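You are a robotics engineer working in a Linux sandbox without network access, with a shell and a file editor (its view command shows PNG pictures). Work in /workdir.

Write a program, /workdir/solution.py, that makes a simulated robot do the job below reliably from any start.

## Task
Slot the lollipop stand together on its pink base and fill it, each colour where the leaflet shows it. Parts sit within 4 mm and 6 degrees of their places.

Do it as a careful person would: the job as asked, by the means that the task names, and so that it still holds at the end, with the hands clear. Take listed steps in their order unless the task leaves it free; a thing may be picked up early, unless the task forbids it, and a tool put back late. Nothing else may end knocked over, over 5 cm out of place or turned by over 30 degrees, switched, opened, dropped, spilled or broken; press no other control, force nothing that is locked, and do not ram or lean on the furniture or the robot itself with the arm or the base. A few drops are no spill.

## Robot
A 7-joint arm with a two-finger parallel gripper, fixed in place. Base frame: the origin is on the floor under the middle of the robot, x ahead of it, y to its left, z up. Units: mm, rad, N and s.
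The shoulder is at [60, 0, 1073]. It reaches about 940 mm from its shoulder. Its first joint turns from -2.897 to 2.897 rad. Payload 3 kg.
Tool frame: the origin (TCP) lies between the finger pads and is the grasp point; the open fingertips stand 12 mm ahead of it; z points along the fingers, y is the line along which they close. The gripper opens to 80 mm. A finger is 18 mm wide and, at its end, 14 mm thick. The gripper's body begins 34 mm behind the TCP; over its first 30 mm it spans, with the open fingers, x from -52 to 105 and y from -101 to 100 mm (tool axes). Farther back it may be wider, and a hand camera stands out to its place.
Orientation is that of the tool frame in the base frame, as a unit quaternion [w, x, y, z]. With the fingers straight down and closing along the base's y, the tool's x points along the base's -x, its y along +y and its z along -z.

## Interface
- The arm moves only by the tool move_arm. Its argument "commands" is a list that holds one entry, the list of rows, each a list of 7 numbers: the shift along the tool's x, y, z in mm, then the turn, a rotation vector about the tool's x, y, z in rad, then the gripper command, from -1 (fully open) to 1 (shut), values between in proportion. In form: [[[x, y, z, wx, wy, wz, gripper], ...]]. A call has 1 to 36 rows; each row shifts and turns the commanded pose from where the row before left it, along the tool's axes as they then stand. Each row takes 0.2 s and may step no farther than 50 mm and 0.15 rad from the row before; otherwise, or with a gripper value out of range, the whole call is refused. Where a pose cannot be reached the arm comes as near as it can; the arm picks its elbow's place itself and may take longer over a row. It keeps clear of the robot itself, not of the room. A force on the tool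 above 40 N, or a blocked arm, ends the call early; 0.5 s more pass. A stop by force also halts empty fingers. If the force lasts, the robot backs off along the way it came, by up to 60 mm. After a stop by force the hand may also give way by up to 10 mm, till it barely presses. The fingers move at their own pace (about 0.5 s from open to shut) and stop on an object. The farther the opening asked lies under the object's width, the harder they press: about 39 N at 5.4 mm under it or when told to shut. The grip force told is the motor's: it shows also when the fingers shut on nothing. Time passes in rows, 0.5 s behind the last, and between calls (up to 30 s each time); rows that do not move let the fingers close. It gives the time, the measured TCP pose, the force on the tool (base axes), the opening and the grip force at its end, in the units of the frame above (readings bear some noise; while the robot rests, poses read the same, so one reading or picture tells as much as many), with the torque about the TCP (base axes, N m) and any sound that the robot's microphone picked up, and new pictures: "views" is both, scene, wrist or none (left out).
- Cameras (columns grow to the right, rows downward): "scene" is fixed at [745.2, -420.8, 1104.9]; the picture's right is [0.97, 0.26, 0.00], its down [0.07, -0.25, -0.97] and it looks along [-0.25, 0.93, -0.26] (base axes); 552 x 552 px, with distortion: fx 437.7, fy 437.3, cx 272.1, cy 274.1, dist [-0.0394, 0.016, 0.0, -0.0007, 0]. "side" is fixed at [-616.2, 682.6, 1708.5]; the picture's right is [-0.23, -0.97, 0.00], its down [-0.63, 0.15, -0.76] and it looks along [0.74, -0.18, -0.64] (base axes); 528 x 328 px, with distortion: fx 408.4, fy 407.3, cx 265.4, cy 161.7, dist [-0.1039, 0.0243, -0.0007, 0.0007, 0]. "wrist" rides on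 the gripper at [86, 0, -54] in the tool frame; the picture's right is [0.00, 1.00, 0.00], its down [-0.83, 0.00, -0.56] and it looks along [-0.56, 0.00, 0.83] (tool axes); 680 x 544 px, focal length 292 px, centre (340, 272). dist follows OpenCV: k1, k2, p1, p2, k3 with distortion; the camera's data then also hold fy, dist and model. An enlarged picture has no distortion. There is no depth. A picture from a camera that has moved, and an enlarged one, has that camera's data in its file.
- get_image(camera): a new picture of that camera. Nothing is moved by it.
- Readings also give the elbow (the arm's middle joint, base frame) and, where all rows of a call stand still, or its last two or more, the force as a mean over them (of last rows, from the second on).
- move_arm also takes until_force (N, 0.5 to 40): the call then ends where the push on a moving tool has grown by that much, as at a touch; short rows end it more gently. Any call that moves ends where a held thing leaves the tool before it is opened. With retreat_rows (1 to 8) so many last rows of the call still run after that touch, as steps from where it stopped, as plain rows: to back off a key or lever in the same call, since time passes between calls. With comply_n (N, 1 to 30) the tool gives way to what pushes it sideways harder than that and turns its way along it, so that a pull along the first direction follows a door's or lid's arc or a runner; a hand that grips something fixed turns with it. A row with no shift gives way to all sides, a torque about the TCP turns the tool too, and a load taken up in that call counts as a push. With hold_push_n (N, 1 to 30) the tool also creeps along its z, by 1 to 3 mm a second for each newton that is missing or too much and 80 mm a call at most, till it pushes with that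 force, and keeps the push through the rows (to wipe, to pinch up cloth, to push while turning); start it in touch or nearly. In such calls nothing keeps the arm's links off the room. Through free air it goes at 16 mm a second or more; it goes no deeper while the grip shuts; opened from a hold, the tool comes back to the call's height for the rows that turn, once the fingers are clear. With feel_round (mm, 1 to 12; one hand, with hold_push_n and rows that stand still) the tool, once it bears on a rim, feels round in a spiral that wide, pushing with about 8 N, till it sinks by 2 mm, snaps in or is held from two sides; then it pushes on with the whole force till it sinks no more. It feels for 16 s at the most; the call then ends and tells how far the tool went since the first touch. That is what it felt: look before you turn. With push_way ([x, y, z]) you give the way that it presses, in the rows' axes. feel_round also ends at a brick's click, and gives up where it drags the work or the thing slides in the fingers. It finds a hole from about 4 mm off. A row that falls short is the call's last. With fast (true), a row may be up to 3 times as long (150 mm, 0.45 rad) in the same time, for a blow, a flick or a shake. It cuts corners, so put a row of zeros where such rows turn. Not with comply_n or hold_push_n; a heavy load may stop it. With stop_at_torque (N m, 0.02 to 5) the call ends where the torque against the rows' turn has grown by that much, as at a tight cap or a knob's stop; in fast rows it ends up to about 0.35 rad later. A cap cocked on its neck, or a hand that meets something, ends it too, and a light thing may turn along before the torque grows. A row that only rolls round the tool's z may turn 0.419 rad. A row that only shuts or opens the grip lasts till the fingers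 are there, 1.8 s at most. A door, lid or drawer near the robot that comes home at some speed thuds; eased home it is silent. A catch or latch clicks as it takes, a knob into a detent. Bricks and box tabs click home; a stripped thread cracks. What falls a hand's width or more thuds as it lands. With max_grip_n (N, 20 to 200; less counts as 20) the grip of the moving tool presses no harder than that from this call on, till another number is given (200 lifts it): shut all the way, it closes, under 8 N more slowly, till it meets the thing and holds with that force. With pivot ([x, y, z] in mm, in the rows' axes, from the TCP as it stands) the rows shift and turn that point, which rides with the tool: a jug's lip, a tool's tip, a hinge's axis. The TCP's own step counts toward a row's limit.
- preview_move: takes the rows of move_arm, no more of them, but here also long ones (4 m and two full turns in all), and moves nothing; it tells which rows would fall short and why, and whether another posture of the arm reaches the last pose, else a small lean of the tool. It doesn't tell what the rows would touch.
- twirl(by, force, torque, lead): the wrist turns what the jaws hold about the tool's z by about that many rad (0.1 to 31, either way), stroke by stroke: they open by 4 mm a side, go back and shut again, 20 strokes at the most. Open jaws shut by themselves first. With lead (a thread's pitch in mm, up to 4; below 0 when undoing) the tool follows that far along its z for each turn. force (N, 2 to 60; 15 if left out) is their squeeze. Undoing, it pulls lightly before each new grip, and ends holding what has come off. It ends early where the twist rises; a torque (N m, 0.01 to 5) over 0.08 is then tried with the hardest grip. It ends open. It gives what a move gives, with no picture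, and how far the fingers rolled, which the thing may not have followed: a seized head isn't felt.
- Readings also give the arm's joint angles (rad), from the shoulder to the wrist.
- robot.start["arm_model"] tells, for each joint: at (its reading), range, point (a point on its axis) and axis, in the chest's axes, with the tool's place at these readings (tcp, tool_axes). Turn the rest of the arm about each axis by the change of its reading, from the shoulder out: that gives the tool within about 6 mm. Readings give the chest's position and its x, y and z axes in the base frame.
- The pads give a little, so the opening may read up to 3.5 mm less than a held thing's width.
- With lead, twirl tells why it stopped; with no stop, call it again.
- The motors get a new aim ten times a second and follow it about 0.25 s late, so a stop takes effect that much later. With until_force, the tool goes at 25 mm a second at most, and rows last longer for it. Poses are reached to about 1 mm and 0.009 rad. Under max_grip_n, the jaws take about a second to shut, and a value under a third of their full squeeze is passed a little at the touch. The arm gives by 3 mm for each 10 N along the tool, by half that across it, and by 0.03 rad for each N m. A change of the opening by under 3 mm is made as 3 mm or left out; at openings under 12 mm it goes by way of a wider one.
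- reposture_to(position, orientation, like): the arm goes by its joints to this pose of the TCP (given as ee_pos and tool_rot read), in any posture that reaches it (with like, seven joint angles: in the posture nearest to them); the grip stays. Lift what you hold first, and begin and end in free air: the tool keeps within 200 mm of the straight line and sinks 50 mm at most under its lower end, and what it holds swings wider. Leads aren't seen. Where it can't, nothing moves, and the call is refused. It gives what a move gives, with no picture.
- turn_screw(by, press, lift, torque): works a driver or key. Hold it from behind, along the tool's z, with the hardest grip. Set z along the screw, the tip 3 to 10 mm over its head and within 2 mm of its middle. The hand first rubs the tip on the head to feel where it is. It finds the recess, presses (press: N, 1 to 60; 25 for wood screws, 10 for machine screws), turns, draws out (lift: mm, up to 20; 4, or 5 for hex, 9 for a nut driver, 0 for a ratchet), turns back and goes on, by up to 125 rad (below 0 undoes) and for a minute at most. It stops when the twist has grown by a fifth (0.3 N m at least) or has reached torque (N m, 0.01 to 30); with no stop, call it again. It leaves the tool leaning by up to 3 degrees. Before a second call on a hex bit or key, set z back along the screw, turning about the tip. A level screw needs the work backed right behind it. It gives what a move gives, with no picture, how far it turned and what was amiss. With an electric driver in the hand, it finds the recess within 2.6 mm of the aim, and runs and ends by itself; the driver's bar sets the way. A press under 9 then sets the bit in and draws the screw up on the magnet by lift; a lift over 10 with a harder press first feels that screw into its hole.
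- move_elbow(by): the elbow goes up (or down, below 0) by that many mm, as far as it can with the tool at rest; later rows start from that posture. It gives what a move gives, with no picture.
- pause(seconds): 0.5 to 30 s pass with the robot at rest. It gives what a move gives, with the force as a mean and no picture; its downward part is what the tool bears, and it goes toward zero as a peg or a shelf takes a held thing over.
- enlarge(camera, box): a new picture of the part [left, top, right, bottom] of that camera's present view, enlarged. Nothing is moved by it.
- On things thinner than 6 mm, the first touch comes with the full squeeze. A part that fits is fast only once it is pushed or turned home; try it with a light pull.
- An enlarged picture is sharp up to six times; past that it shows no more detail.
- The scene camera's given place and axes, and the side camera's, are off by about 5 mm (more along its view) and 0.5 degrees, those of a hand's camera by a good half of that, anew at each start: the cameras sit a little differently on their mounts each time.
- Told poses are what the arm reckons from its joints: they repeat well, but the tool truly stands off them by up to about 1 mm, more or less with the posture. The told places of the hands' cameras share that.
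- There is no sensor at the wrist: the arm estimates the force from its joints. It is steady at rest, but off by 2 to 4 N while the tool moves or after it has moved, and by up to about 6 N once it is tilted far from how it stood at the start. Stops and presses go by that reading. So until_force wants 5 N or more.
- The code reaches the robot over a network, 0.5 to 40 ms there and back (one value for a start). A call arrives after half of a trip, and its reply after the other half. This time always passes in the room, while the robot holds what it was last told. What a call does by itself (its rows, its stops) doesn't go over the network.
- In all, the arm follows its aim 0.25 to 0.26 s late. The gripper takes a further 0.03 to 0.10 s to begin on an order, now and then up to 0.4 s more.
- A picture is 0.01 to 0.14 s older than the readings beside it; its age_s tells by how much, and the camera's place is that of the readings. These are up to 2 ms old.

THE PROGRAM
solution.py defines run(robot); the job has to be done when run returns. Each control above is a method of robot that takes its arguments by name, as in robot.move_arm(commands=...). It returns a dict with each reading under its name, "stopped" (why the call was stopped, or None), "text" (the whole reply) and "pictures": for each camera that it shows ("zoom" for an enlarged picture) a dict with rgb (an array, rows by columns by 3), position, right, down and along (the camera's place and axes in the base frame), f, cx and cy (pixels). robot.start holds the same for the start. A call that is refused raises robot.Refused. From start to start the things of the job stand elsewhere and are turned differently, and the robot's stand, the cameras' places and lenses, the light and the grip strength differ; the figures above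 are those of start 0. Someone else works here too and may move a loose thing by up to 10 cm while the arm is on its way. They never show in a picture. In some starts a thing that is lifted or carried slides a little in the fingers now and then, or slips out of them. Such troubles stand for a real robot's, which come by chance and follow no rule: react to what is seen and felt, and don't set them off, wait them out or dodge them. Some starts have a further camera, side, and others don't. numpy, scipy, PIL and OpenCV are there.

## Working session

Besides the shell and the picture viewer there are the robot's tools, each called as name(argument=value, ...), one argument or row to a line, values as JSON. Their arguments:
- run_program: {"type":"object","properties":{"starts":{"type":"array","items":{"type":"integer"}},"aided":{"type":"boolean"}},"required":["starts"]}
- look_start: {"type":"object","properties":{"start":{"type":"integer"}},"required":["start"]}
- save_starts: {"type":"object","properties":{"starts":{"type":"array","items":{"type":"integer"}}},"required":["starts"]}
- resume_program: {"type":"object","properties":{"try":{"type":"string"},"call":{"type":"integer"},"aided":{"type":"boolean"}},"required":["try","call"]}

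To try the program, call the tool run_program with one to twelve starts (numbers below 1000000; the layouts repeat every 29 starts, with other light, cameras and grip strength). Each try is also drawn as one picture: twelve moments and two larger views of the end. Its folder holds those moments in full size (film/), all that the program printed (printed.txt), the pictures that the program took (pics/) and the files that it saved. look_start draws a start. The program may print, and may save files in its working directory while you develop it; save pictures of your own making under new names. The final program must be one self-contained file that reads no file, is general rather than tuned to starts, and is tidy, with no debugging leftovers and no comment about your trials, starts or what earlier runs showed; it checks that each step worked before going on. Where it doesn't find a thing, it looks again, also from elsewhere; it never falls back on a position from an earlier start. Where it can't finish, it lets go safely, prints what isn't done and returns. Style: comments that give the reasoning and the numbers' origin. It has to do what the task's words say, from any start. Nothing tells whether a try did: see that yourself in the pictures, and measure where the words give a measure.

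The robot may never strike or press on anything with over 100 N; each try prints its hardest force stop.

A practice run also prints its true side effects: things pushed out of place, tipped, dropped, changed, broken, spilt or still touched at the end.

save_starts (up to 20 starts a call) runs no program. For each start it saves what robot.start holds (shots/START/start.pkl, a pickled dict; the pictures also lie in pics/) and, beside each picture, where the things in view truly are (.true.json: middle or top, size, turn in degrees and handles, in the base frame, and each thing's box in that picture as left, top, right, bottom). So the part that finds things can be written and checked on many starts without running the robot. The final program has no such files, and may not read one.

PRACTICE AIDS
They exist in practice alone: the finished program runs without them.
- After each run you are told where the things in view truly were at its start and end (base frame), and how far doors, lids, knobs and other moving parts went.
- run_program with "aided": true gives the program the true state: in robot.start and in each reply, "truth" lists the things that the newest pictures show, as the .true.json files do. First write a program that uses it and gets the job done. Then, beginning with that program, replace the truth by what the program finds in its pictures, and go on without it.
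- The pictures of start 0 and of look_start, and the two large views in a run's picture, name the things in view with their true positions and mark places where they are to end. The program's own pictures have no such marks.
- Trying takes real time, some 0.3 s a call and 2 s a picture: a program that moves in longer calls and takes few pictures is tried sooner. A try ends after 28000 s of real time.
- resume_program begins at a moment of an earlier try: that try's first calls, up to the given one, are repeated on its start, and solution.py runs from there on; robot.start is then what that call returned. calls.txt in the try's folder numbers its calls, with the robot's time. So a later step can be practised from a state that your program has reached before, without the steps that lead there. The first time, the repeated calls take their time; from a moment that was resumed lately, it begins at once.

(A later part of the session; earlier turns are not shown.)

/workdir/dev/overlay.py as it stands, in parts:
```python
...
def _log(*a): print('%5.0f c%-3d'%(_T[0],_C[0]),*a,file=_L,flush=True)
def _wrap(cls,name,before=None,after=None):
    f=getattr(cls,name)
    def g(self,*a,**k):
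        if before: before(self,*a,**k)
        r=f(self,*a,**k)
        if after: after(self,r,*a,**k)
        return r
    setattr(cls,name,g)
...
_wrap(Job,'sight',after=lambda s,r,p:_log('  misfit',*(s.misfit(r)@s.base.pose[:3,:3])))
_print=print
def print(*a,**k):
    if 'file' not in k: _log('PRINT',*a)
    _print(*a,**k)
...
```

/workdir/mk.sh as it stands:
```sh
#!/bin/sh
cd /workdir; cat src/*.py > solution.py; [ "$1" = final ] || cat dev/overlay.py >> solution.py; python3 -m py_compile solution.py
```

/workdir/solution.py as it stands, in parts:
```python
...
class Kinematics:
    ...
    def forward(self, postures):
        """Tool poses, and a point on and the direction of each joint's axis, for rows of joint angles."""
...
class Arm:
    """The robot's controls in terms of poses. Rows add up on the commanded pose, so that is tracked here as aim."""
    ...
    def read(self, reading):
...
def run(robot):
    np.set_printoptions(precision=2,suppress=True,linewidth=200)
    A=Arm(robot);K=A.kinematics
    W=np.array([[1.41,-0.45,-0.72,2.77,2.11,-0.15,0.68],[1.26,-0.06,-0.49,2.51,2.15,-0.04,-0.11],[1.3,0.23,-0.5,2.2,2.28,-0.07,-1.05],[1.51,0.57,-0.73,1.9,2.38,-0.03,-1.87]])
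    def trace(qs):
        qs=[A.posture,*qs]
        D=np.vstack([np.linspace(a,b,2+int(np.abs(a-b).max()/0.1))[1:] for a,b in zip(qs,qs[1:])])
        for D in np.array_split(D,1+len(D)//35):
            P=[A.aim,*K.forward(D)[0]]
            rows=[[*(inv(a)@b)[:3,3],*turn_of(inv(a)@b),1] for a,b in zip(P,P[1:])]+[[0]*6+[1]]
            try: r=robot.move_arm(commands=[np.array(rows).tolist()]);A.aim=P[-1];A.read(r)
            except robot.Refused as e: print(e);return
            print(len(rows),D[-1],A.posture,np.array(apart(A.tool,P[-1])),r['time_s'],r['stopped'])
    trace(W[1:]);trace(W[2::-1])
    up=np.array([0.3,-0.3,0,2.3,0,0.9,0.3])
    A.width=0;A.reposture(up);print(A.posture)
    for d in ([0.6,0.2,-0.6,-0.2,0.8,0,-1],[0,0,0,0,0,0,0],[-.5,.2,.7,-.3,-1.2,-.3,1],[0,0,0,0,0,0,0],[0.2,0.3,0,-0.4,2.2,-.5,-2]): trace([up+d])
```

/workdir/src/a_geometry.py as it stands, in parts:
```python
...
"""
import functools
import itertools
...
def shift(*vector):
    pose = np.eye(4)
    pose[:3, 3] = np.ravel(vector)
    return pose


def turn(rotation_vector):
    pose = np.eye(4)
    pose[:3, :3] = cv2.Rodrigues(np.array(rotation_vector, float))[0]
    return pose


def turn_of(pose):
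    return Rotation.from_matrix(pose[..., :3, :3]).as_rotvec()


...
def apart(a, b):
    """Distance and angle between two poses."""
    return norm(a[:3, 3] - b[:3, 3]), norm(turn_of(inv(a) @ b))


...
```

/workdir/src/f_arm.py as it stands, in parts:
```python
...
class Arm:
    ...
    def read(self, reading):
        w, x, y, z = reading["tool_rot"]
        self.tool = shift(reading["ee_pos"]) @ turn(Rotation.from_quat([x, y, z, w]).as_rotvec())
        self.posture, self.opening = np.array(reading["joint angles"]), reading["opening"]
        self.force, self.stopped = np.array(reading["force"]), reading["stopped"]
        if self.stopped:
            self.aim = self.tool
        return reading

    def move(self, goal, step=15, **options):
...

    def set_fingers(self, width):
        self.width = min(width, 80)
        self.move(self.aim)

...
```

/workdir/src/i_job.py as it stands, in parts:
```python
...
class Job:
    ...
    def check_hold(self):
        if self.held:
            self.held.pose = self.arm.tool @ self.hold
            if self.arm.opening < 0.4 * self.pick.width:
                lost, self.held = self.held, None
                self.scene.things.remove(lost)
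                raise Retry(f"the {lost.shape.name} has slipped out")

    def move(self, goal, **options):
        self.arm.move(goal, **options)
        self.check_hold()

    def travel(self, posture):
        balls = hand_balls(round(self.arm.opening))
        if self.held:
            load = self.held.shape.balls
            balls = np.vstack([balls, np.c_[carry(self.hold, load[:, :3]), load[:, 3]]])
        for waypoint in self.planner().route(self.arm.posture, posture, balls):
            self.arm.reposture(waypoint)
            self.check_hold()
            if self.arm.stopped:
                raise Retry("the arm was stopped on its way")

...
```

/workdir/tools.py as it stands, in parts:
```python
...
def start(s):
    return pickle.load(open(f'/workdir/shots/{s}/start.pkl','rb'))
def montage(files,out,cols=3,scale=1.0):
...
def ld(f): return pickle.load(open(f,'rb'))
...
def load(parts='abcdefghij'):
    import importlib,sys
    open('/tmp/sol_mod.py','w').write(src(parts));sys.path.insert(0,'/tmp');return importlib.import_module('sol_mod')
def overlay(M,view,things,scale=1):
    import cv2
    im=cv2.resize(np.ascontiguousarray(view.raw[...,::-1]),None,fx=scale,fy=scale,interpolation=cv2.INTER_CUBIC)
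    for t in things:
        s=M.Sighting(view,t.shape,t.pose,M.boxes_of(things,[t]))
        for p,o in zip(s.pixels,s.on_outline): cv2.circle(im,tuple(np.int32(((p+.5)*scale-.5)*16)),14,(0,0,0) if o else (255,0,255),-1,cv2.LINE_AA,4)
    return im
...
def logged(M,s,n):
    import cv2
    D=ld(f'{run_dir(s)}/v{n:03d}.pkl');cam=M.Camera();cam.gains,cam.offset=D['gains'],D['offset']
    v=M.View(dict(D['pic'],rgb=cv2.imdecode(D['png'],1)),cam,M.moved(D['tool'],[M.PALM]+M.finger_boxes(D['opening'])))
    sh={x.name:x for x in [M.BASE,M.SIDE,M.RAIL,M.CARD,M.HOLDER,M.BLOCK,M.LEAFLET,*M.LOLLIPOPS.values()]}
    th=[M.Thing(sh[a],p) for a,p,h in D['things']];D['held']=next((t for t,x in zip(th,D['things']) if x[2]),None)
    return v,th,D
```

resume_program(
  try="013_start18",
  call=181,
)

```text
start 18: the program ran to its end; ended at 266 s after 8 calls; force stops 0; side effects: lolly green is still touched; picture: runs/015_start18/film.png
truly, at the start (base frame, mm): stand base middle [561.0, 358.0, 752.0], turned 90.0 degrees; stepped side middle [579.0, 665.0, 833.0], turned -89.0 degrees; stepped side middle [625.0, 586.0, 833.0], turned 91.0 degrees; drilled rail middle [424.0, 629.0, 751.0], turned 86.0 degrees; drilled rail middle [423.0, 389.0, 751.0], turned -87.0 degrees; header card middle [536.0, 623.0, 792.0], turned -89.0 degrees; red lollipop middle [724.0, -67.0, 748.0], turned 140.0 degrees; yellow lollipop middle [748.0, 201.0, 748.0], turned 30.0 degrees; green lollipop middle [430.0, 2.0, 748.0], turned 5.0 degrees; green lollipop middle [396.0, 224.0, 748.0], turned -33.0 degrees; red lollipop middle [468.0, 97.0, 748.0], turned -177.0 degrees; yellow lollipop middle [491.0, 209.0, 748.0], turned -64.0 degrees; drilled block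 middle [560.0, 100.0, 754.0], turned -90.0 degrees; panel holder middle [580.0, 625.0, 753.0], turned -89.0 degrees
truly, at the end (base frame, mm): stand base middle [561.0, 358.0, 752.0], turned 90.0 degrees; stepped side middle [560.0, 457.0, 837.0], turned 0.0 degrees; stepped side middle [562.0, 273.0, 837.0], turned 0.0 degrees; drilled rail middle [567.0, 365.0, 841.0], turned 90.0 degrees; drilled rail middle [520.0, 361.0, 796.0], turned -89.0 degrees; header card middle [619.0, 377.0, 910.0], turned -95.0 degrees; red lollipop middle [724.0, -67.0, 748.0], turned 140.0 degrees; yellow lollipop middle [743.0, 211.0, 748.0], turned -15.0 degrees; green lollipop middle [430.0, 2.0, 748.0], turned 5.0 degrees; green lollipop middle [668.0, 355.0, 1248.0], turned 147.0 degrees; red lollipop middle [468.0, 97.0, 748.0], turned -177.0 degrees; yellow lollipop middle [491.0, 209.0, 748.0], turned -64.0 degrees
29 [ 1.51  0.57 -0.73  1.9   2.38 -0.03 -1.87] [ 1.63  0.62 -0.85  1.95  2.22  0.04 -1.63] [1.48 0.01] 243.2 None
row 1 steps farther than a row can; nothing moved
[ 0.31 -0.3  -0.01  2.3  -0.    0.9   0.3 ]
12 [ 0.9 -0.1 -0.6  2.1  0.8  0.9 -0.7] [ 0.5  -0.09 -0.21  2.1   0.84  0.92 -0.72] [0.38 0.  ] 251.2 None
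12 [ 0.3 -0.3  0.   2.3  0.   0.9  0.3] [ 0.31 -0.3  -0.01  2.3  -0.    0.9   0.3 ] [0.74 0.  ] 254.1 None
13 [-0.2 -0.1  0.7  2.  -1.2  0.6  1.3] [ 0.17 -0.08  0.35  2.   -1.24  0.63  1.32] [0.4 0. ] 257.2 None
14 [ 0.3 -0.3  0.   2.3  0.   0.9  0.3] [ 0.29 -0.3   0.01  2.29  0.01  0.9   0.29] [0.92 0.  ] 260.6 None
23 [ 0.5  0.   0.   1.9  2.2  0.4 -1.7] [ 0.66  0.   -0.16  1.9   2.2   0.4  -1.7 ] [0.42 0.  ] 265.7 None
```

View /workdir/runs/015_start18/film.png

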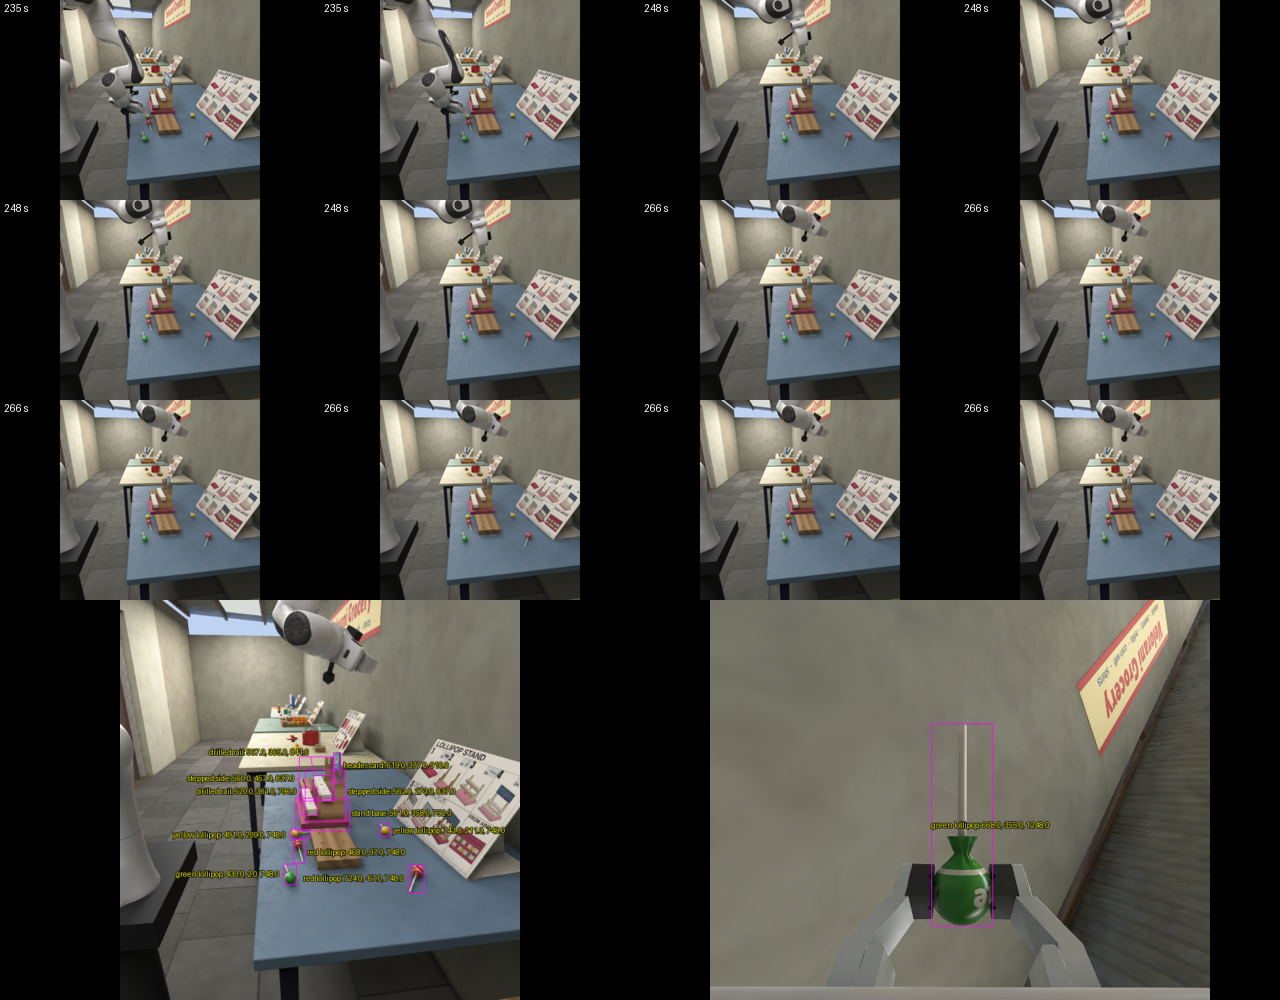

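```bash
cd /workdir && python3 - <<'E'
s=open('solution.py').read()
i=s.index("    trace(W[1:]);trace(W[2::-1])")
s=s[:i]+'''    for w in W[1:]:
        trace([w]);robot.get_image(camera='scene');robot.get_image(camera='wrist')
'''
open('solution.py','w').write(s)
E
```

```text
(no output)
```

resume_program(
  try="013_start18",
  call=181,
)

```text
start 18: the program ran to its end; ended at 245 s after 9 calls; force stops 0; side effects: lolly green is still touched; picture: runs/016_start18/film.png
truly, at the start (base frame, mm): stand base middle [561.0, 358.0, 752.0], turned 90.0 degrees; stepped side middle [579.0, 665.0, 833.0], turned -89.0 degrees; stepped side middle [625.0, 586.0, 833.0], turned 91.0 degrees; drilled rail middle [424.0, 629.0, 751.0], turned 86.0 degrees; drilled rail middle [423.0, 389.0, 751.0], turned -87.0 degrees; header card middle [536.0, 623.0, 792.0], turned -89.0 degrees; red lollipop middle [724.0, -67.0, 748.0], turned 140.0 degrees; yellow lollipop middle [748.0, 201.0, 748.0], turned 30.0 degrees; green lollipop middle [430.0, 2.0, 748.0], turned 5.0 degrees; green lollipop middle [396.0, 224.0, 748.0], turned -33.0 degrees; red lollipop middle [468.0, 97.0, 748.0], turned -177.0 degrees; yellow lollipop middle [491.0, 209.0, 748.0], turned -64.0 degrees; drilled block middle [560.0, 100.0, 754.0], turned -90.0 degrees; panel holder middle [580.0, 625.0, 753.0], turned -89.0 degrees
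truly, at the end (base frame, mm): stand base middle [561.0, 358.0, 752.0], turned 90.0 degrees; stepped side middle [561.0, 451.0, 837.0], turned 0.0 degrees; stepped side middle [561.0, 267.0, 837.0], turned 0.0 degrees; drilled rail middle [567.0, 358.0, 841.0], turned 90.0 degrees; drilled rail middle [520.0, 359.0, 796.0], turned -90.0 degrees; header card middle [609.0, 358.0, 934.0], turned -90.0 degrees; red lollipop middle [724.0, -67.0, 748.0], turned 140.0 degrees; yellow lollipop middle [743.0, 211.0, 748.0], turned -15.0 degrees; green lollipop middle [430.0, 2.0, 748.0], turned 5.0 degrees; green lollipop middle [567.0, 415.0, 922.0], turned 133.0 degrees; red lollipop middle [468.0, 97.0, 748.0], turned -177.0 degrees; yellow lollipop middle [491.0, 209.0, 748.0], turned -64.0 degrees; panel holder middle [580.0, 625.0, 753.0], turned -88.0 degrees; drilled block middle [560.0, 100.0, 754.0], turned -90.0 degrees
10 [ 1.26 -0.06 -0.49  2.51  2.15 -0.04 -0.11] [ 1.07 -0.06 -0.31  2.52  2.14 -0.02 -0.1 ] [0.69 0.01] 239.5 None
11 [ 1.3   0.23 -0.5   2.2   2.28 -0.07 -1.05] [ 1.27  0.23 -0.47  2.2   2.3  -0.07 -1.07] [0.92 0.01] 242.3 None
10 [ 1.51  0.57 -0.73  1.9   2.38 -0.03 -1.87] [ 1.63  0.62 -0.85  1.95  2.22  0.04 -1.64] [1.9  0.01] 244.9 None
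```

```bash
cd /workdir && cat src/[a-f]*.py > solution.py && cat >> solution.py <<'E'
def run(robot):
    np.set_printoptions(precision=2,suppress=True,linewidth=200)
    A=Arm(robot);K=A.kinematics;t=[robot.start['time_s']]
    W=np.array([[1.41,-0.45,-0.72,2.77,2.11,-0.15,0.68],[1.26,-0.06,-0.49,2.51,2.15,-0.04,-0.11],[1.3,0.23,-0.5,2.2,2.28,-0.07,-1.05],[1.51,0.57,-0.73,1.9,2.38,-0.03,-1.87]])
    def go(q,like=True):
        g=K.forward(q)[0][0];x,y,z,w=Rotation.from_matrix(g[:3,:3]).as_quat().tolist()
        try:
            r=robot.reposture_to(position=g[:3,3].tolist(),orientation=[w,x,y,z],**({'like':q.tolist()} if like else {}))
            print('ok',q,np.array(r['joint angles'])-q,round(r['time_s']-t[0],1),r['stopped']);t[0]=r['time_s'];return r
        except robot.Refused as e: print('refused',q,e)
    W[:,0]-=1.0
    for k in (0,1,2,3,1,0,3,0): r=go(W[k])
    print(r['text'])
    r=robot.preview_move(commands=[[[0,0,-50,0,0,0,1],[0,0,0,0,0,3,1],[900,0,0,0,0,0,1]]]);print(r)
    r=robot.preview_move(commands=[[[0,0,-20,0,0,0,1]]]);print(r)
E
```

```text
(no output)
```

resume_program(
  try="013_start18",
  call=181,
)

```text
start 18: the program ran to its end; ended at 241 s after 10 calls; force stops 0; side effects: lolly green is still touched; picture: runs/017_start18/film.png
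truly, at the start (base frame, mm): stand base middle [561.0, 358.0, 752.0], turned 90.0 degrees; stepped side middle [579.0, 665.0, 833.0], turned -89.0 degrees; stepped side middle [625.0, 586.0, 833.0], turned 91.0 degrees; drilled rail middle [424.0, 629.0, 751.0], turned 86.0 degrees; drilled rail middle [423.0, 389.0, 751.0], turned -87.0 degrees; header card middle [536.0, 623.0, 792.0], turned -89.0 degrees; red lollipop middle [724.0, -67.0, 748.0], turned 140.0 degrees; yellow lollipop middle [748.0, 201.0, 748.0], turned 30.0 degrees; green lollipop middle [430.0, 2.0, 748.0], turned 5.0 degrees; green lollipop middle [396.0, 224.0, 748.0], turned -33.0 degrees; red lollipop middle [468.0, 97.0, 748.0], turned -177.0 degrees; yellow lollipop middle [491.0, 209.0, 748.0], turned -64.0 degrees; drilled block middle [560.0, 100.0, 754.0], turned -90.0 degrees; panel holder middle [580.0, 625.0, 753.0], turned -89.0 degrees
truly, at the end (base frame, mm): stand base middle [561.0, 358.0, 752.0], turned 90.0 degrees; stepped side middle [561.0, 451.0, 837.0], turned 0.0 degrees; stepped side middle [561.0, 267.0, 837.0], turned 0.0 degrees; drilled rail middle [567.0, 358.0, 841.0], turned 90.0 degrees; drilled rail middle [520.0, 359.0, 796.0], turned -90.0 degrees; header card middle [609.0, 358.0, 934.0], turned -90.0 degrees; red lollipop middle [724.0, -67.0, 748.0], turned 140.0 degrees; yellow lollipop middle [743.0, 211.0, 748.0], turned -15.0 degrees; green lollipop middle [430.0, 2.0, 748.0], turned 5.0 degrees; green lollipop middle [430.0, -163.0, 949.0], turned -92.0 degrees; red lollipop middle [468.0, 97.0, 748.0], turned -177.0 degrees; yellow lollipop middle [491.0, 209.0, 748.0], turned -64.0 degrees; drilled block middle [560.0, 100.0, 754.0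], turned -90.0 degrees
ok [ 0.41 -0.45 -0.72  2.77  2.11 -0.15  0.68] [-0.02  0.    0.02  0.01 -0.03  0.    0.05] 2.4 None
refused [ 0.26 -0.06 -0.49  2.51  2.15 -0.04 -0.11] it found no way there; nothing moved
refused [ 0.3   0.23 -0.5   2.2   2.28 -0.07 -1.05] it found no way there; nothing moved
refused [ 0.51  0.57 -0.73  1.9   2.38 -0.03 -1.87] it found no way there; nothing moved
refused [ 0.26 -0.06 -0.49  2.51  2.15 -0.04 -0.11] it found no way there; nothing moved
ok [ 0.41 -0.45 -0.72  2.77  2.11 -0.15  0.68] [-0.01  0.    0.02  0.01 -0.03  0.    0.05] 0.8 None
refused [ 0.51  0.57 -0.73  1.9   2.38 -0.03 -1.87] it found no way there; nothing moved
ok [ 0.41 -0.45 -0.72  2.77  2.11 -0.15  0.68] [-0.01  0.    0.02  0.01 -0.03  0.    0.05] 0.8 None
time_s: 240.9
ee_pos: [395.7, -161.0, 955.3]
tool_rot: [0.02, 0.948, -0.025, 0.318]
force: [-1.2, -1.7, 0.8]
ft_torque: [0.0, 0.04, 0.19]
opening: 25.4
grip_force: 44.9
joint angles: [0.398, -0.449, -0.698, 2.779, 2.077, -0.147, 0.726]
elbow: [6.9, -80.0, 1385.2]
chest position: [-0.0, 0.0, 1073.0]
chest axes: [[1.0, 0.0, 0.0], [0.0, 1.0, 0.0], [0.0, 0.0, 1.0]]
{'stopped': None, 'text': 'would fall short: row 2, 3 (row 2: joint 5, 7 at its end (1 is at the shoulder); short by 1.0 mm and 0.663 rad; another posture of the arm reaches the last pose)', 'would fall short': 'row 2, 3 (row 2: joint 5, 7 at its end (1 is at the shoulder); short by 1.0 mm and 0.663 rad; another posture of the arm reaches the last pose)', 'pictures': {}}
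{'stopped': None, 'text': 'every row is in reach', 'every row is in reach': '', 'pictures': {}}
```

```bash
cd /workdir && python3 - <<'E'
p='src/f_arm.py';s=open(p).read()
a=s.index("    def move(self, goal");b=s.index("    def set_fingers")
s=s[:a]+'''    def pass_through(self, poses, **options):
        """One row for each pose, and a last one in which the arm comes to rest."""
        grip = float(np.clip(1 - self.width / 40, -1, 1))
        for batch in np.array_split(poses, 1 + (len(poses) - 1) // 35):
            steps = [inv(a) @ b for a, b in zip([self.aim, *batch], [*batch, batch[-1]])]
            rows = [[*step[:3, 3].tolist(), *turn_of(step).tolist(), grip] for step in steps]
            reading = self.robot.move_arm(commands=[rows], **options)
            self.aim = batch[-1]
            self.read(reading)
            if self.stopped:
                break

    def move(self, goal, step=15, **options):
        """A straight move, in rows of step mm."""
        distance, angle = apart(self.aim, goal)
        count = max(1, int(np.ceil(max(distance / step, angle / 0.08))))
        change = inv(self.aim) @ goal
        self.pass_through([self.aim @ shift(share * change[:3, 3]) @ turn(share * turn_of(change))
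                           for share in np.linspace(0, 1, count + 1)[1:]], **options)

    def swing_to(self, posture):
        """Takes the tool along the curve that it makes when all joints turn evenly, at 3/4 of a row's limits."""
        rough = self.kinematics.forward(np.linspace(self.posture, posture, 11))[0]
        pace = np.max([apart(a, b) for a, b in zip(rough, rough[1:])] / np.array([37, 0.11]))
        self.pass_through(self.kinematics.forward(np.linspace(self.posture, posture, 2 + int(10 * pace))[1:])[0])

    def reposture(self, posture):
        """Rows leave the elbow to the arm, so it may have to be set. Where that is refused, it stays as it is."""
        goal = self.kinematics.forward(posture)[0][0]
        x, y, z, w = Rotation.from_matrix(goal[:3, :3]).as_quat().tolist()
        with contextlib.suppress(self.robot.Refused):
            reading = self.robot.reposture_to(position=goal[:3, 3].tolist(), orientation=[w, x, y, z],
                                              like=posture.tolist())
            self.aim = goal
            self.read(reading)

'''+s[b:]
s=s.replace('''            self.aim = self.tool
        return reading
''','''            self.aim = self.tool
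''')
open(p,'w').write(s)
p='src/a_geometry.py';s=open(p).read()
s=s.replace("import functools","import contextlib\nimport functools")
open(p,'w').write(s)
p='src/i_job.py';s=open(p).read()
s=s.replace('''            self.arm.reposture(waypoint)
            self.check_hold()
            if self.arm.stopped:
''','''            self.arm.swing_to(waypoint)
            if np.abs(self.arm.posture - waypoint).max() > 0.3 and "force" not in str(self.arm.stopped):
                self.arm.reposture(waypoint)
            self.check_hold()
            if self.arm.stopped:
''')
open(p,'w').write(s)
p='dev/overlay.py';s=open(p).read()
s=s.replace("_print=print","_wrap(Arm,'reposture',lambda s,q:_log('   repost',(s.posture-q)*10))\n_print=print")
open(p,'w').write(s)
E
./mk.sh
```

```text
(no output)
```

run_program(
  starts=[18],
  aided=true,
)

```text
start 18: the program ran to its end; ended at 379 s after 280 calls; force stops 0; side effects: lolly red is still touched; picture: runs/018_start18/film.png
truly, at the start (base frame, mm): stand base middle [561.0, 358.0, 752.0], turned 90.0 degrees; stepped side middle [579.0, 665.0, 833.0], turned -89.0 degrees; stepped side middle [625.0, 586.0, 833.0], turned 91.0 degrees; drilled rail middle [424.0, 629.0, 751.0], turned 86.0 degrees; drilled rail middle [423.0, 389.0, 751.0], turned -87.0 degrees; header card middle [536.0, 623.0, 792.0], turned -89.0 degrees; red lollipop middle [724.0, -67.0, 748.0], turned 140.0 degrees; yellow lollipop middle [748.0, 201.0, 748.0], turned 30.0 degrees; green lollipop middle [430.0, 2.0, 748.0], turned 5.0 degrees; green lollipop middle [396.0, 224.0, 748.0], turned -33.0 degrees; red lollipop middle [468.0, 97.0, 748.0], turned -177.0 degrees; yellow lollipop middle [491.0, 209.0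, 748.0], turned -64.0 degrees; drilled block middle [560.0, 100.0, 754.0], turned -90.0 degrees; panel holder middle [580.0, 625.0, 753.0], turned -89.0 degrees
truly, at the end (base frame, mm): stand base middle [561.0, 358.0, 752.0], turned 90.0 degrees; stepped side middle [561.0, 451.0, 837.0], turned 0.0 degrees; stepped side middle [562.0, 267.0, 837.0], turned 0.0 degrees; drilled rail middle [568.0, 359.0, 841.0], turned 90.0 degrees; drilled rail middle [520.0, 359.0, 796.0], turned -90.0 degrees; header card middle [610.0, 359.0, 934.0], turned -90.0 degrees; red lollipop middle [580.0, 366.0, 941.0], turned 96.0 degrees; yellow lollipop middle [738.0, 211.0, 748.0], turned -14.0 degrees; green lollipop middle [430.0, 2.0, 748.0], turned 5.0 degrees; green lollipop middle [1038.0, 407.0, 749.0], turned -53.0 degrees; red lollipop middle [468.0, 97.0, 748.0], turned -177.0 degrees; yellow lollipop middle [491.0, 209.0, 748.0], turned -64.0 degrees; panel holder middle [580.0, 625.0, 753.0], turned -89.0 degrees; drilled block middle [560.0, 100.0, 754.0], turned -90.0 degrees; leaflet middle [930.0, 137.0, 873.0], turned -86.0 degrees
Not finished: it does not go in
t 378.6 calls 280 pics 80 cpu 33
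```

```bash
cd /workdir && grep -n "repost\|REFUS\|short" runs/018_start18/log.txt | cut -c1-200; sed -n '/TAKE green/,$p' runs/018_start18/log.txt | cut -c1-170 | head -70
```

```text
1:    7 c6      repost [ 4.8 -0.2 -4.5  0.  -0.8  0.   0.6]
2:   13 c11     repost [-4.1 -0.2  3.9  0.   0.7  0.  -0.5]
3:   26 c20     repost [ 3.2 -0.1 -3.3  0.   0.1 -0.  -0.1]
11:   68 c38     repost [-2.7 -0.9  3.4  0.1 -3.6 -0.2  2. ]
33:  113 c70     repost [-2.1 -0.1  3.9 -0.2 -3.7  0.5  1.3]
38:  129 c81     repost [ 4.1  0.3 -5.1  0.1  1.5 -0.4 -0.9]
90:  184 c127    repost [-3.   0.3  3.4 -0.  -2.6 -0.   1.6]
129:  255 c175    repost [-13.8  -1.8  12.5   3.8 -12.2  12.1  15.6]
134:  271 c185    repost [-0.2 -0.3  0.6  0.7 -2.7 -0.   3.1]
186:  319 c228    repost [ 3.4  1.8 -5.8 -0.1  3.9  0.8 -1.9]
187:  323 c230    repost [ 1.6  0.3 -4.3  0.1  3.3 -0.3 -1. ]
192:  339 c241    repost [-3.7 -0.2  4.9 -0.  -2.2 -0.1  1.3]
193:  342 c243    repost [-4.4 -0.5  4.8  0.1 -1.5 -0.5  0.9]
194:  346 c245    repost [-3.9 -0.3  4.   0.1 -0.8 -0.4  0.6]
195:  349 c247    repost [-2.5 -0.3  3.1  0.5 -2.5 -0.4  2.3]
  242 c170 TAKE green lollipop [378.2 199.2 753. ] cost 1.0 gap 40 rise 40 z [ 3.4  4.8 -8.1] cpu 27
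  255 c175    repost [-13.8  -1.8  12.5   3.8 -12.2  12.1  15.6]
  262 c178     fit green  1 v [52] sup 0.93 col 0.97 n 50 d [ 0.2 -0.4 -0.8] [ 0.1 -0.1 -0. ] err [0.5 0.7 0.3] 81
  264 c180     fit green  1 v [53] sup 1.00 col 0.92 n 50 d [ 0.3 -0.3  0.7] [ 0.5 -0.4  0. ] err [0.8 0.3 0.8] 81
  269 c184     fit green  1 v [54] sup 1.00 col 0.98 n 38 d [-0.9 -0.1  1.1] [ 0.7 -0.3  0. ] err [-0.5 -0.1  0.4] 81
  269 c184 SEAT green lollipop in the back rail
  271 c185    repost [-0.2 -0.3  0.6  0.7 -2.7 -0.   3.1]
  280 c190     fit green  1 v [55] sup 1.00 col 0.92 n 37 d [0.4 0.8 0.7] [-0.   0.1  0.1] err [-0.1  0.   1. ] 3
  280 c190     stand v [55] share 0.99 n 296 d [ 0.4 -0.  -1.3] l[-0.1 -0.2  1. ]t0 r[0.1 0.1 0.5]t0 f[-0.4  0.4  0.3]t0 b[0.1 0.3 0.5]t0
  280 c190   misfit [-1.  -0.6 41.4]
  281 c192     fit green  1 v [56] sup 1.00 col 0.79 n 37 d [-0. -0.  0.] [-0.4  0.4  0. ] err [ 0.5 -0.1  1.1] 3
  281 c192     stand v [56] share 0.99 n 312 d [ 0.1  0.1 -1.3] l[ 0.2 -0.1  1. ]t0 r[0.1 0.1 0.5]t0 f[-0.1  0.2  0.2]t0 b[0.4 0.5 0.5]t0
  281 c192   misfit [ 0.3 -0.6 23.5]
  284 c195   hover [-0.  -0.3 21.7] F [-1.5 -1.7  1.9]
  286 c196    ! move_arm stopped in row 5: TOUCH {'stopped in row 5': "the force on the tool changed by as much as was asked; the commanded pose now lies on the row's lin
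  286 c196   lower [-0.1 -0.3 19.8] F [ 1.4 -3.2  3.4]
  286 c197     fit green  1 v [57] sup 1.00 col 0.66 n 38 d [-2.7 -1.8 -0.5] [-1.2  2.2 -0.1] err [-2.5 -1.2  0.9] 3
  286 c197     stand v [57] share 0.99 n 298 d [ 0.3  0.1 -1.3] l[ 0.2 -0.2  1. ]t0 r[0.1 0.1 0.5]t0 f[-0.1  0.1  0.2]t0 b[0.4 0.6 0.6]t0
  286 c197   misfit [ 2.2 -4.5 19.4]
  287 c199     fit green  1 v [58] sup 0.85 col 0.83 n 37 d [0.7 0.9 0.1] [ 0.  -0.2  0.1] err [-1.8 -0.5  1.3] 3
  287 c199     stand v [58] share 0.98 n 308 d [ 0.  -0.1 -1.5] l[ 0.2 -0.2  1. ]t0 r[0.1 0.1 0.5]t0 f[-0.1  0.1  0.2]t0 b[0.3 0.6 0.5]t0
  287 c199   misfit [ 1.9 -3.6 23. ]
  288 c200   hover [ 0.2 -0.4 22. ] F [-1.9 -3.   2.7]
  290 c201    ! move_arm stopped in row 5: TOUCH {'stopped in row 5': "the force on the tool changed by as much as was asked; the commanded pose now lies on the row's lin
  290 c201   lower [ 1.2  0.4 19.8] F [ 3.  -3.8  4.5]
  290 c202     fit green  1 v [59] sup 0.72 col 0.80 n 37 d [-2.7 -1.7 -0.2] [-0.9  1.6 -0.1] err [-4.1 -1.4  0.8] 3
  290 c202     stand v [59] share 0.99 n 286 d [ 0.2  0.  -1.3] l[ 0.2 -0.2  1. ]t0 r[0.1 0.1 0.5]t0 f[-0.1  0.1  0.2]t0 b[0.2 0.6 0.5]t0
  290 c202   misfit [ 3.2 -3.3 19.3]
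  291 c204     fit green  1 v [60] sup 0.76 col 0.90 n 37 d [-1.5 -1.  -0.3] [-0.8  1.3 -0. ] err [-5.4 -2.4  0.4] 3
  291 c204     stand v [60] share 0.99 n 286 d [ 0.   0.4 -1.3] l[ 0.4 -0.2  1. ]t0 r[0.1 0.1 0.5]t0 f[0.1 0.1 0.2]t0 b[0.5 0.6 0.6]t0
  291 c204   misfit [ 4.9 -5.9 22.2]
  294 c207   hover [ 0.5 -0.6 22. ] F [-2.  -1.1  1.4]
  295 c208    ! move_arm stopped in row 5: TOUCH {'stopped in row 5': "the force on the tool changed by as much as was asked; the commanded pose now lies on the row's lin
  295 c208   lower [ 0.1 -0.5 19.2] F [ 1.9 -3.1  3.6]
  295 c209     fit green  1 v [61] sup 0.78 col 0.80 n 37 d [1.7 1.  0.5] [ 0.3 -0.7  0. ] err [-3.5 -1.8  1. ] 3
  295 c209     stand v [61] share 0.98 n 271 d [ 0.4 -0.1 -1.4] l[ 0.2 -0.2  1. ]t0 r[0.1 0.1 0.5]t0 f[-0.2  0.1  0.2]t0 b[0.1 0.7 0.5]t0
  295 c209   misfit [-0.9  1.8 19.7]
  296 c211     fit green  1 v [62] sup 0.86 col 0.87 n 37 d [-2.9 -1.5 -0.7] [-0.9  1.8 -0. ] err [-5.9 -2.7  0.2] 3
  296 c211     stand v [62] share 0.98 n 267 d [ 0.3 -0.1 -1.4] l[ 0.3 -0.2  1. ]t0 r[0.1 0.1 0.5]t0 f[-0.2  0.1  0.2]t0 b[0.4 0.7 0.5]t0
  296 c211   misfit [ 0.6 -2.1 22.2]
  298 c212   hover [-0.3 -0.  22.2] F [-2.7 -1.4  1.6]
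  299 c213    ! move_arm stopped in row 5: TOUCH {'stopped in row 5': "the force on the tool changed by as much as was asked; the commanded pose now lies on the row's lin
  299 c213   lower [ 2.5  0.1 19.2] F [ 2.2 -2.4  3.9]
  299 c214     fit green  1 v [63] sup 0.67 col 0.83 n 38 d [-1.1 -0.7  0.3] [-0.6  1.8 -0.1] err [-6.4 -3.2  0.5] 3
  299 c214     stand v [63] share 0.98 n 275 d [ 0.4  0.  -1.5] l[ 0.2 -0.2  1. ]t0 r[0.1 0.1 0.5]t0 f[-0.2  0.1  0.2]t0 b[0.2 0.7 0.6]t0
  299 c214   misfit [ 3.5 -2.2 19.7]
  300 c216     fit green  1 v [64] sup 0.66 col 0.85 n 38 d [ 0.2 -0.1  0.2] [-0.4  0.2  0. ] err [-6.1 -3.3  0.5] 3
  300 c216     stand v [64] share 0.98 n 273 d [ 0.8 -0.2 -1.4] l[ 0.2 -0.2  1. ]t0 r[0.1 0.1 0.5]t0 f[-0.2  0.1  0.2]t0 b[0.  0.7 0.5]t0
  300 c216   misfit [ 2.9 -2.  22.7]
  302 c217   hover [ 0.3  0.3 22.1] F [-2.9 -2.5  0.9]
  305 c218   lower [-2.1  0.2 -2.2] F [ 0.2 -2.5  1.4]
  305 c219     fit green  1 v [65] sup 0.69 col 0.65 n 24 d [1.4 1.  0.6] [-0.2 -0.3  0.1] err [-4.6 -2.4  1.3] 3
  305 c219     stand v [65] share 0.99 n 283 d [ 0.2 -0.3 -1.1] l[0.6 0.  1. ]t0 r[0.1 0.1 0.5]t0 f[-0.   0.3  0.2]t0 b[0.6 0.  0.5]t0
  305 c219   misfit [-2.7  3.3 -1.8]
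  306 c220 RELEASE [-2.5 -0.3  1.6]
  307 c221    ! move_arm  {'heard': 'thud, thud'} [-3.1, -0.3, 1.6] 40.2
  310 c223     stand v [66] share 0.99 n 348 d [ 0.3 -0.2 -1.1] l[ 0.5 -0.   1. ]t0 r[0.1 0.1 0.5]t0 f[-0.1  0.4  0.3]t0 b[0.4 0.1 0.4]t0
  310 c223 TAKE red lollipop [743.5 -41.5 753.1] cost 1.5 gap 40 rise 40 z [-3.5 -4.7 -8.1] cpu 30
  319 c228    repost [ 3.4  1.8 -5.8 -0.1  3.9  0.8 -1.9]
  323 c230    repost [ 1.6  0.3 -4.3  0.1  3.3 -0.3 -1. ]
  327 c233     fit red lo 1 v [67] sup 0.77 col 0.93 n 50 d [-0.9  0.1 -0. ] [-1.   0.8 -0.4] err [-0.2  0.5  0.3] 81
  330 c235     fit red lo 1 v [68] sup 0.78 col 0.95 n 50 d [-0.1  0.1  0.3] [-0.7  0.6  0.2] err [-0.3  0.6  0.4] 81
  335 c239     fit red lo 1 v [69] sup 1.00 col 0.97 n 37 d [0.3 0.2 0.5] [ 0.5 -0.4 -0.3] err [ 0.1  1.2 -0.4] 81
  335 c239 SEAT red lollipop in the back rail
  339 c241    repost [-3.7 -0.2  4.9 -0.  -2.2 -0.1  1.3]
  342 c243    repost [-4.4 -0.5  4.8  0.1 -1.5 -0.5  0.9]
  346 c245    repost [-3.9 -0.3  4.   0.1 -0.8 -0.4  0.6]
  349 c247    repost [-2.5 -0.3  3.1  0.5 -2.5 -0.4  2.3]
  352 c250     fit red lo 1 v [70] sup 1.00 col 0.96 n 38 d [ 0.6 -0.4 -0.1] [-0.4  0.5 -0.1] err [-0.3  0.4  0.8] 2
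  352 c250     stand v [70] share 0.99 n 488 d [ 0.9 -0.3 -1. ] l[ 0.3 -0.   1. ]t0 r[0.3 0.2 0.5]t0 f[-0.2  0.4  0.3]t0 b[ 0.1 -0.1  0.3]t0
```

```bash
cd /workdir && cat > crop.py <<'E'
import sys;from tools import *
import cv2
M=load();s=sys.argv[1];x0,y0,x1,y1,sc=map(int,sys.argv[2].split(','));ims=[]
for a in sys.argv[3:]:
    v,th,D=logged(M,s,int(a.rstrip('r')));im=overlay(M,v,[] if a.endswith('r') else th,sc)[y0*sc:y1*sc,x0*sc:x1*sc].copy();cv2.putText(im,a,(5,20),0,.7,(0,255,255),2);ims.append(im)
montage(ims,'v/m.png',max(1,int(2000/((x1-x0)*sc))))
E
python3 crop.py 18 240,60,440,460,2 56 57 64r 65 66; python3 - <<'E'
from tools import *
for n in range(55,67):
    D=ld(f'runs/018_start18/v{n:03d}.pkl');print(n,[(t['centre'],t['tilt']) for t in D['truth'] if 'green' in t['name'] and t['centre'][1]>100],D['tool'][:3,3].round(1))
E
```

```text
55 [([567.0, 416.0, 919.0], 3)] [563.7 414.  953.5]
56 [([567.0, 415.0, 901.0], 3)] [564.3 412.8 935.6]
57 [([568.0, 415.0, 897.0], 3)] [564.6 413.2 931.9]
58 [([568.0, 415.0, 900.0], 3)] [564.6 412.9 935.1]
59 [([572.0, 415.0, 897.0], 3)] [568.6 413.6 931.9]
60 [([572.0, 415.0, 900.0], 3)] [568.5 413.4 934.9]
61 [([577.0, 420.0, 897.0], 3)] [573.9 418.1 931.9]
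62 [([577.0, 420.0, 900.0], 3)] [574.  418.5 934.9]
63 [([579.0, 418.0, 897.0], 3)] [576.2 416.6 931.9]
64 [([579.0, 419.0, 900.0], 3)] [576.2 417.5 934.8]
65 [([581.0, 424.0, 875.0], 3)] [578.3 422.4 909.9]
66 [([1038.0, 407.0, 749.0], 81)] [538.2 401.7 949.7]
```

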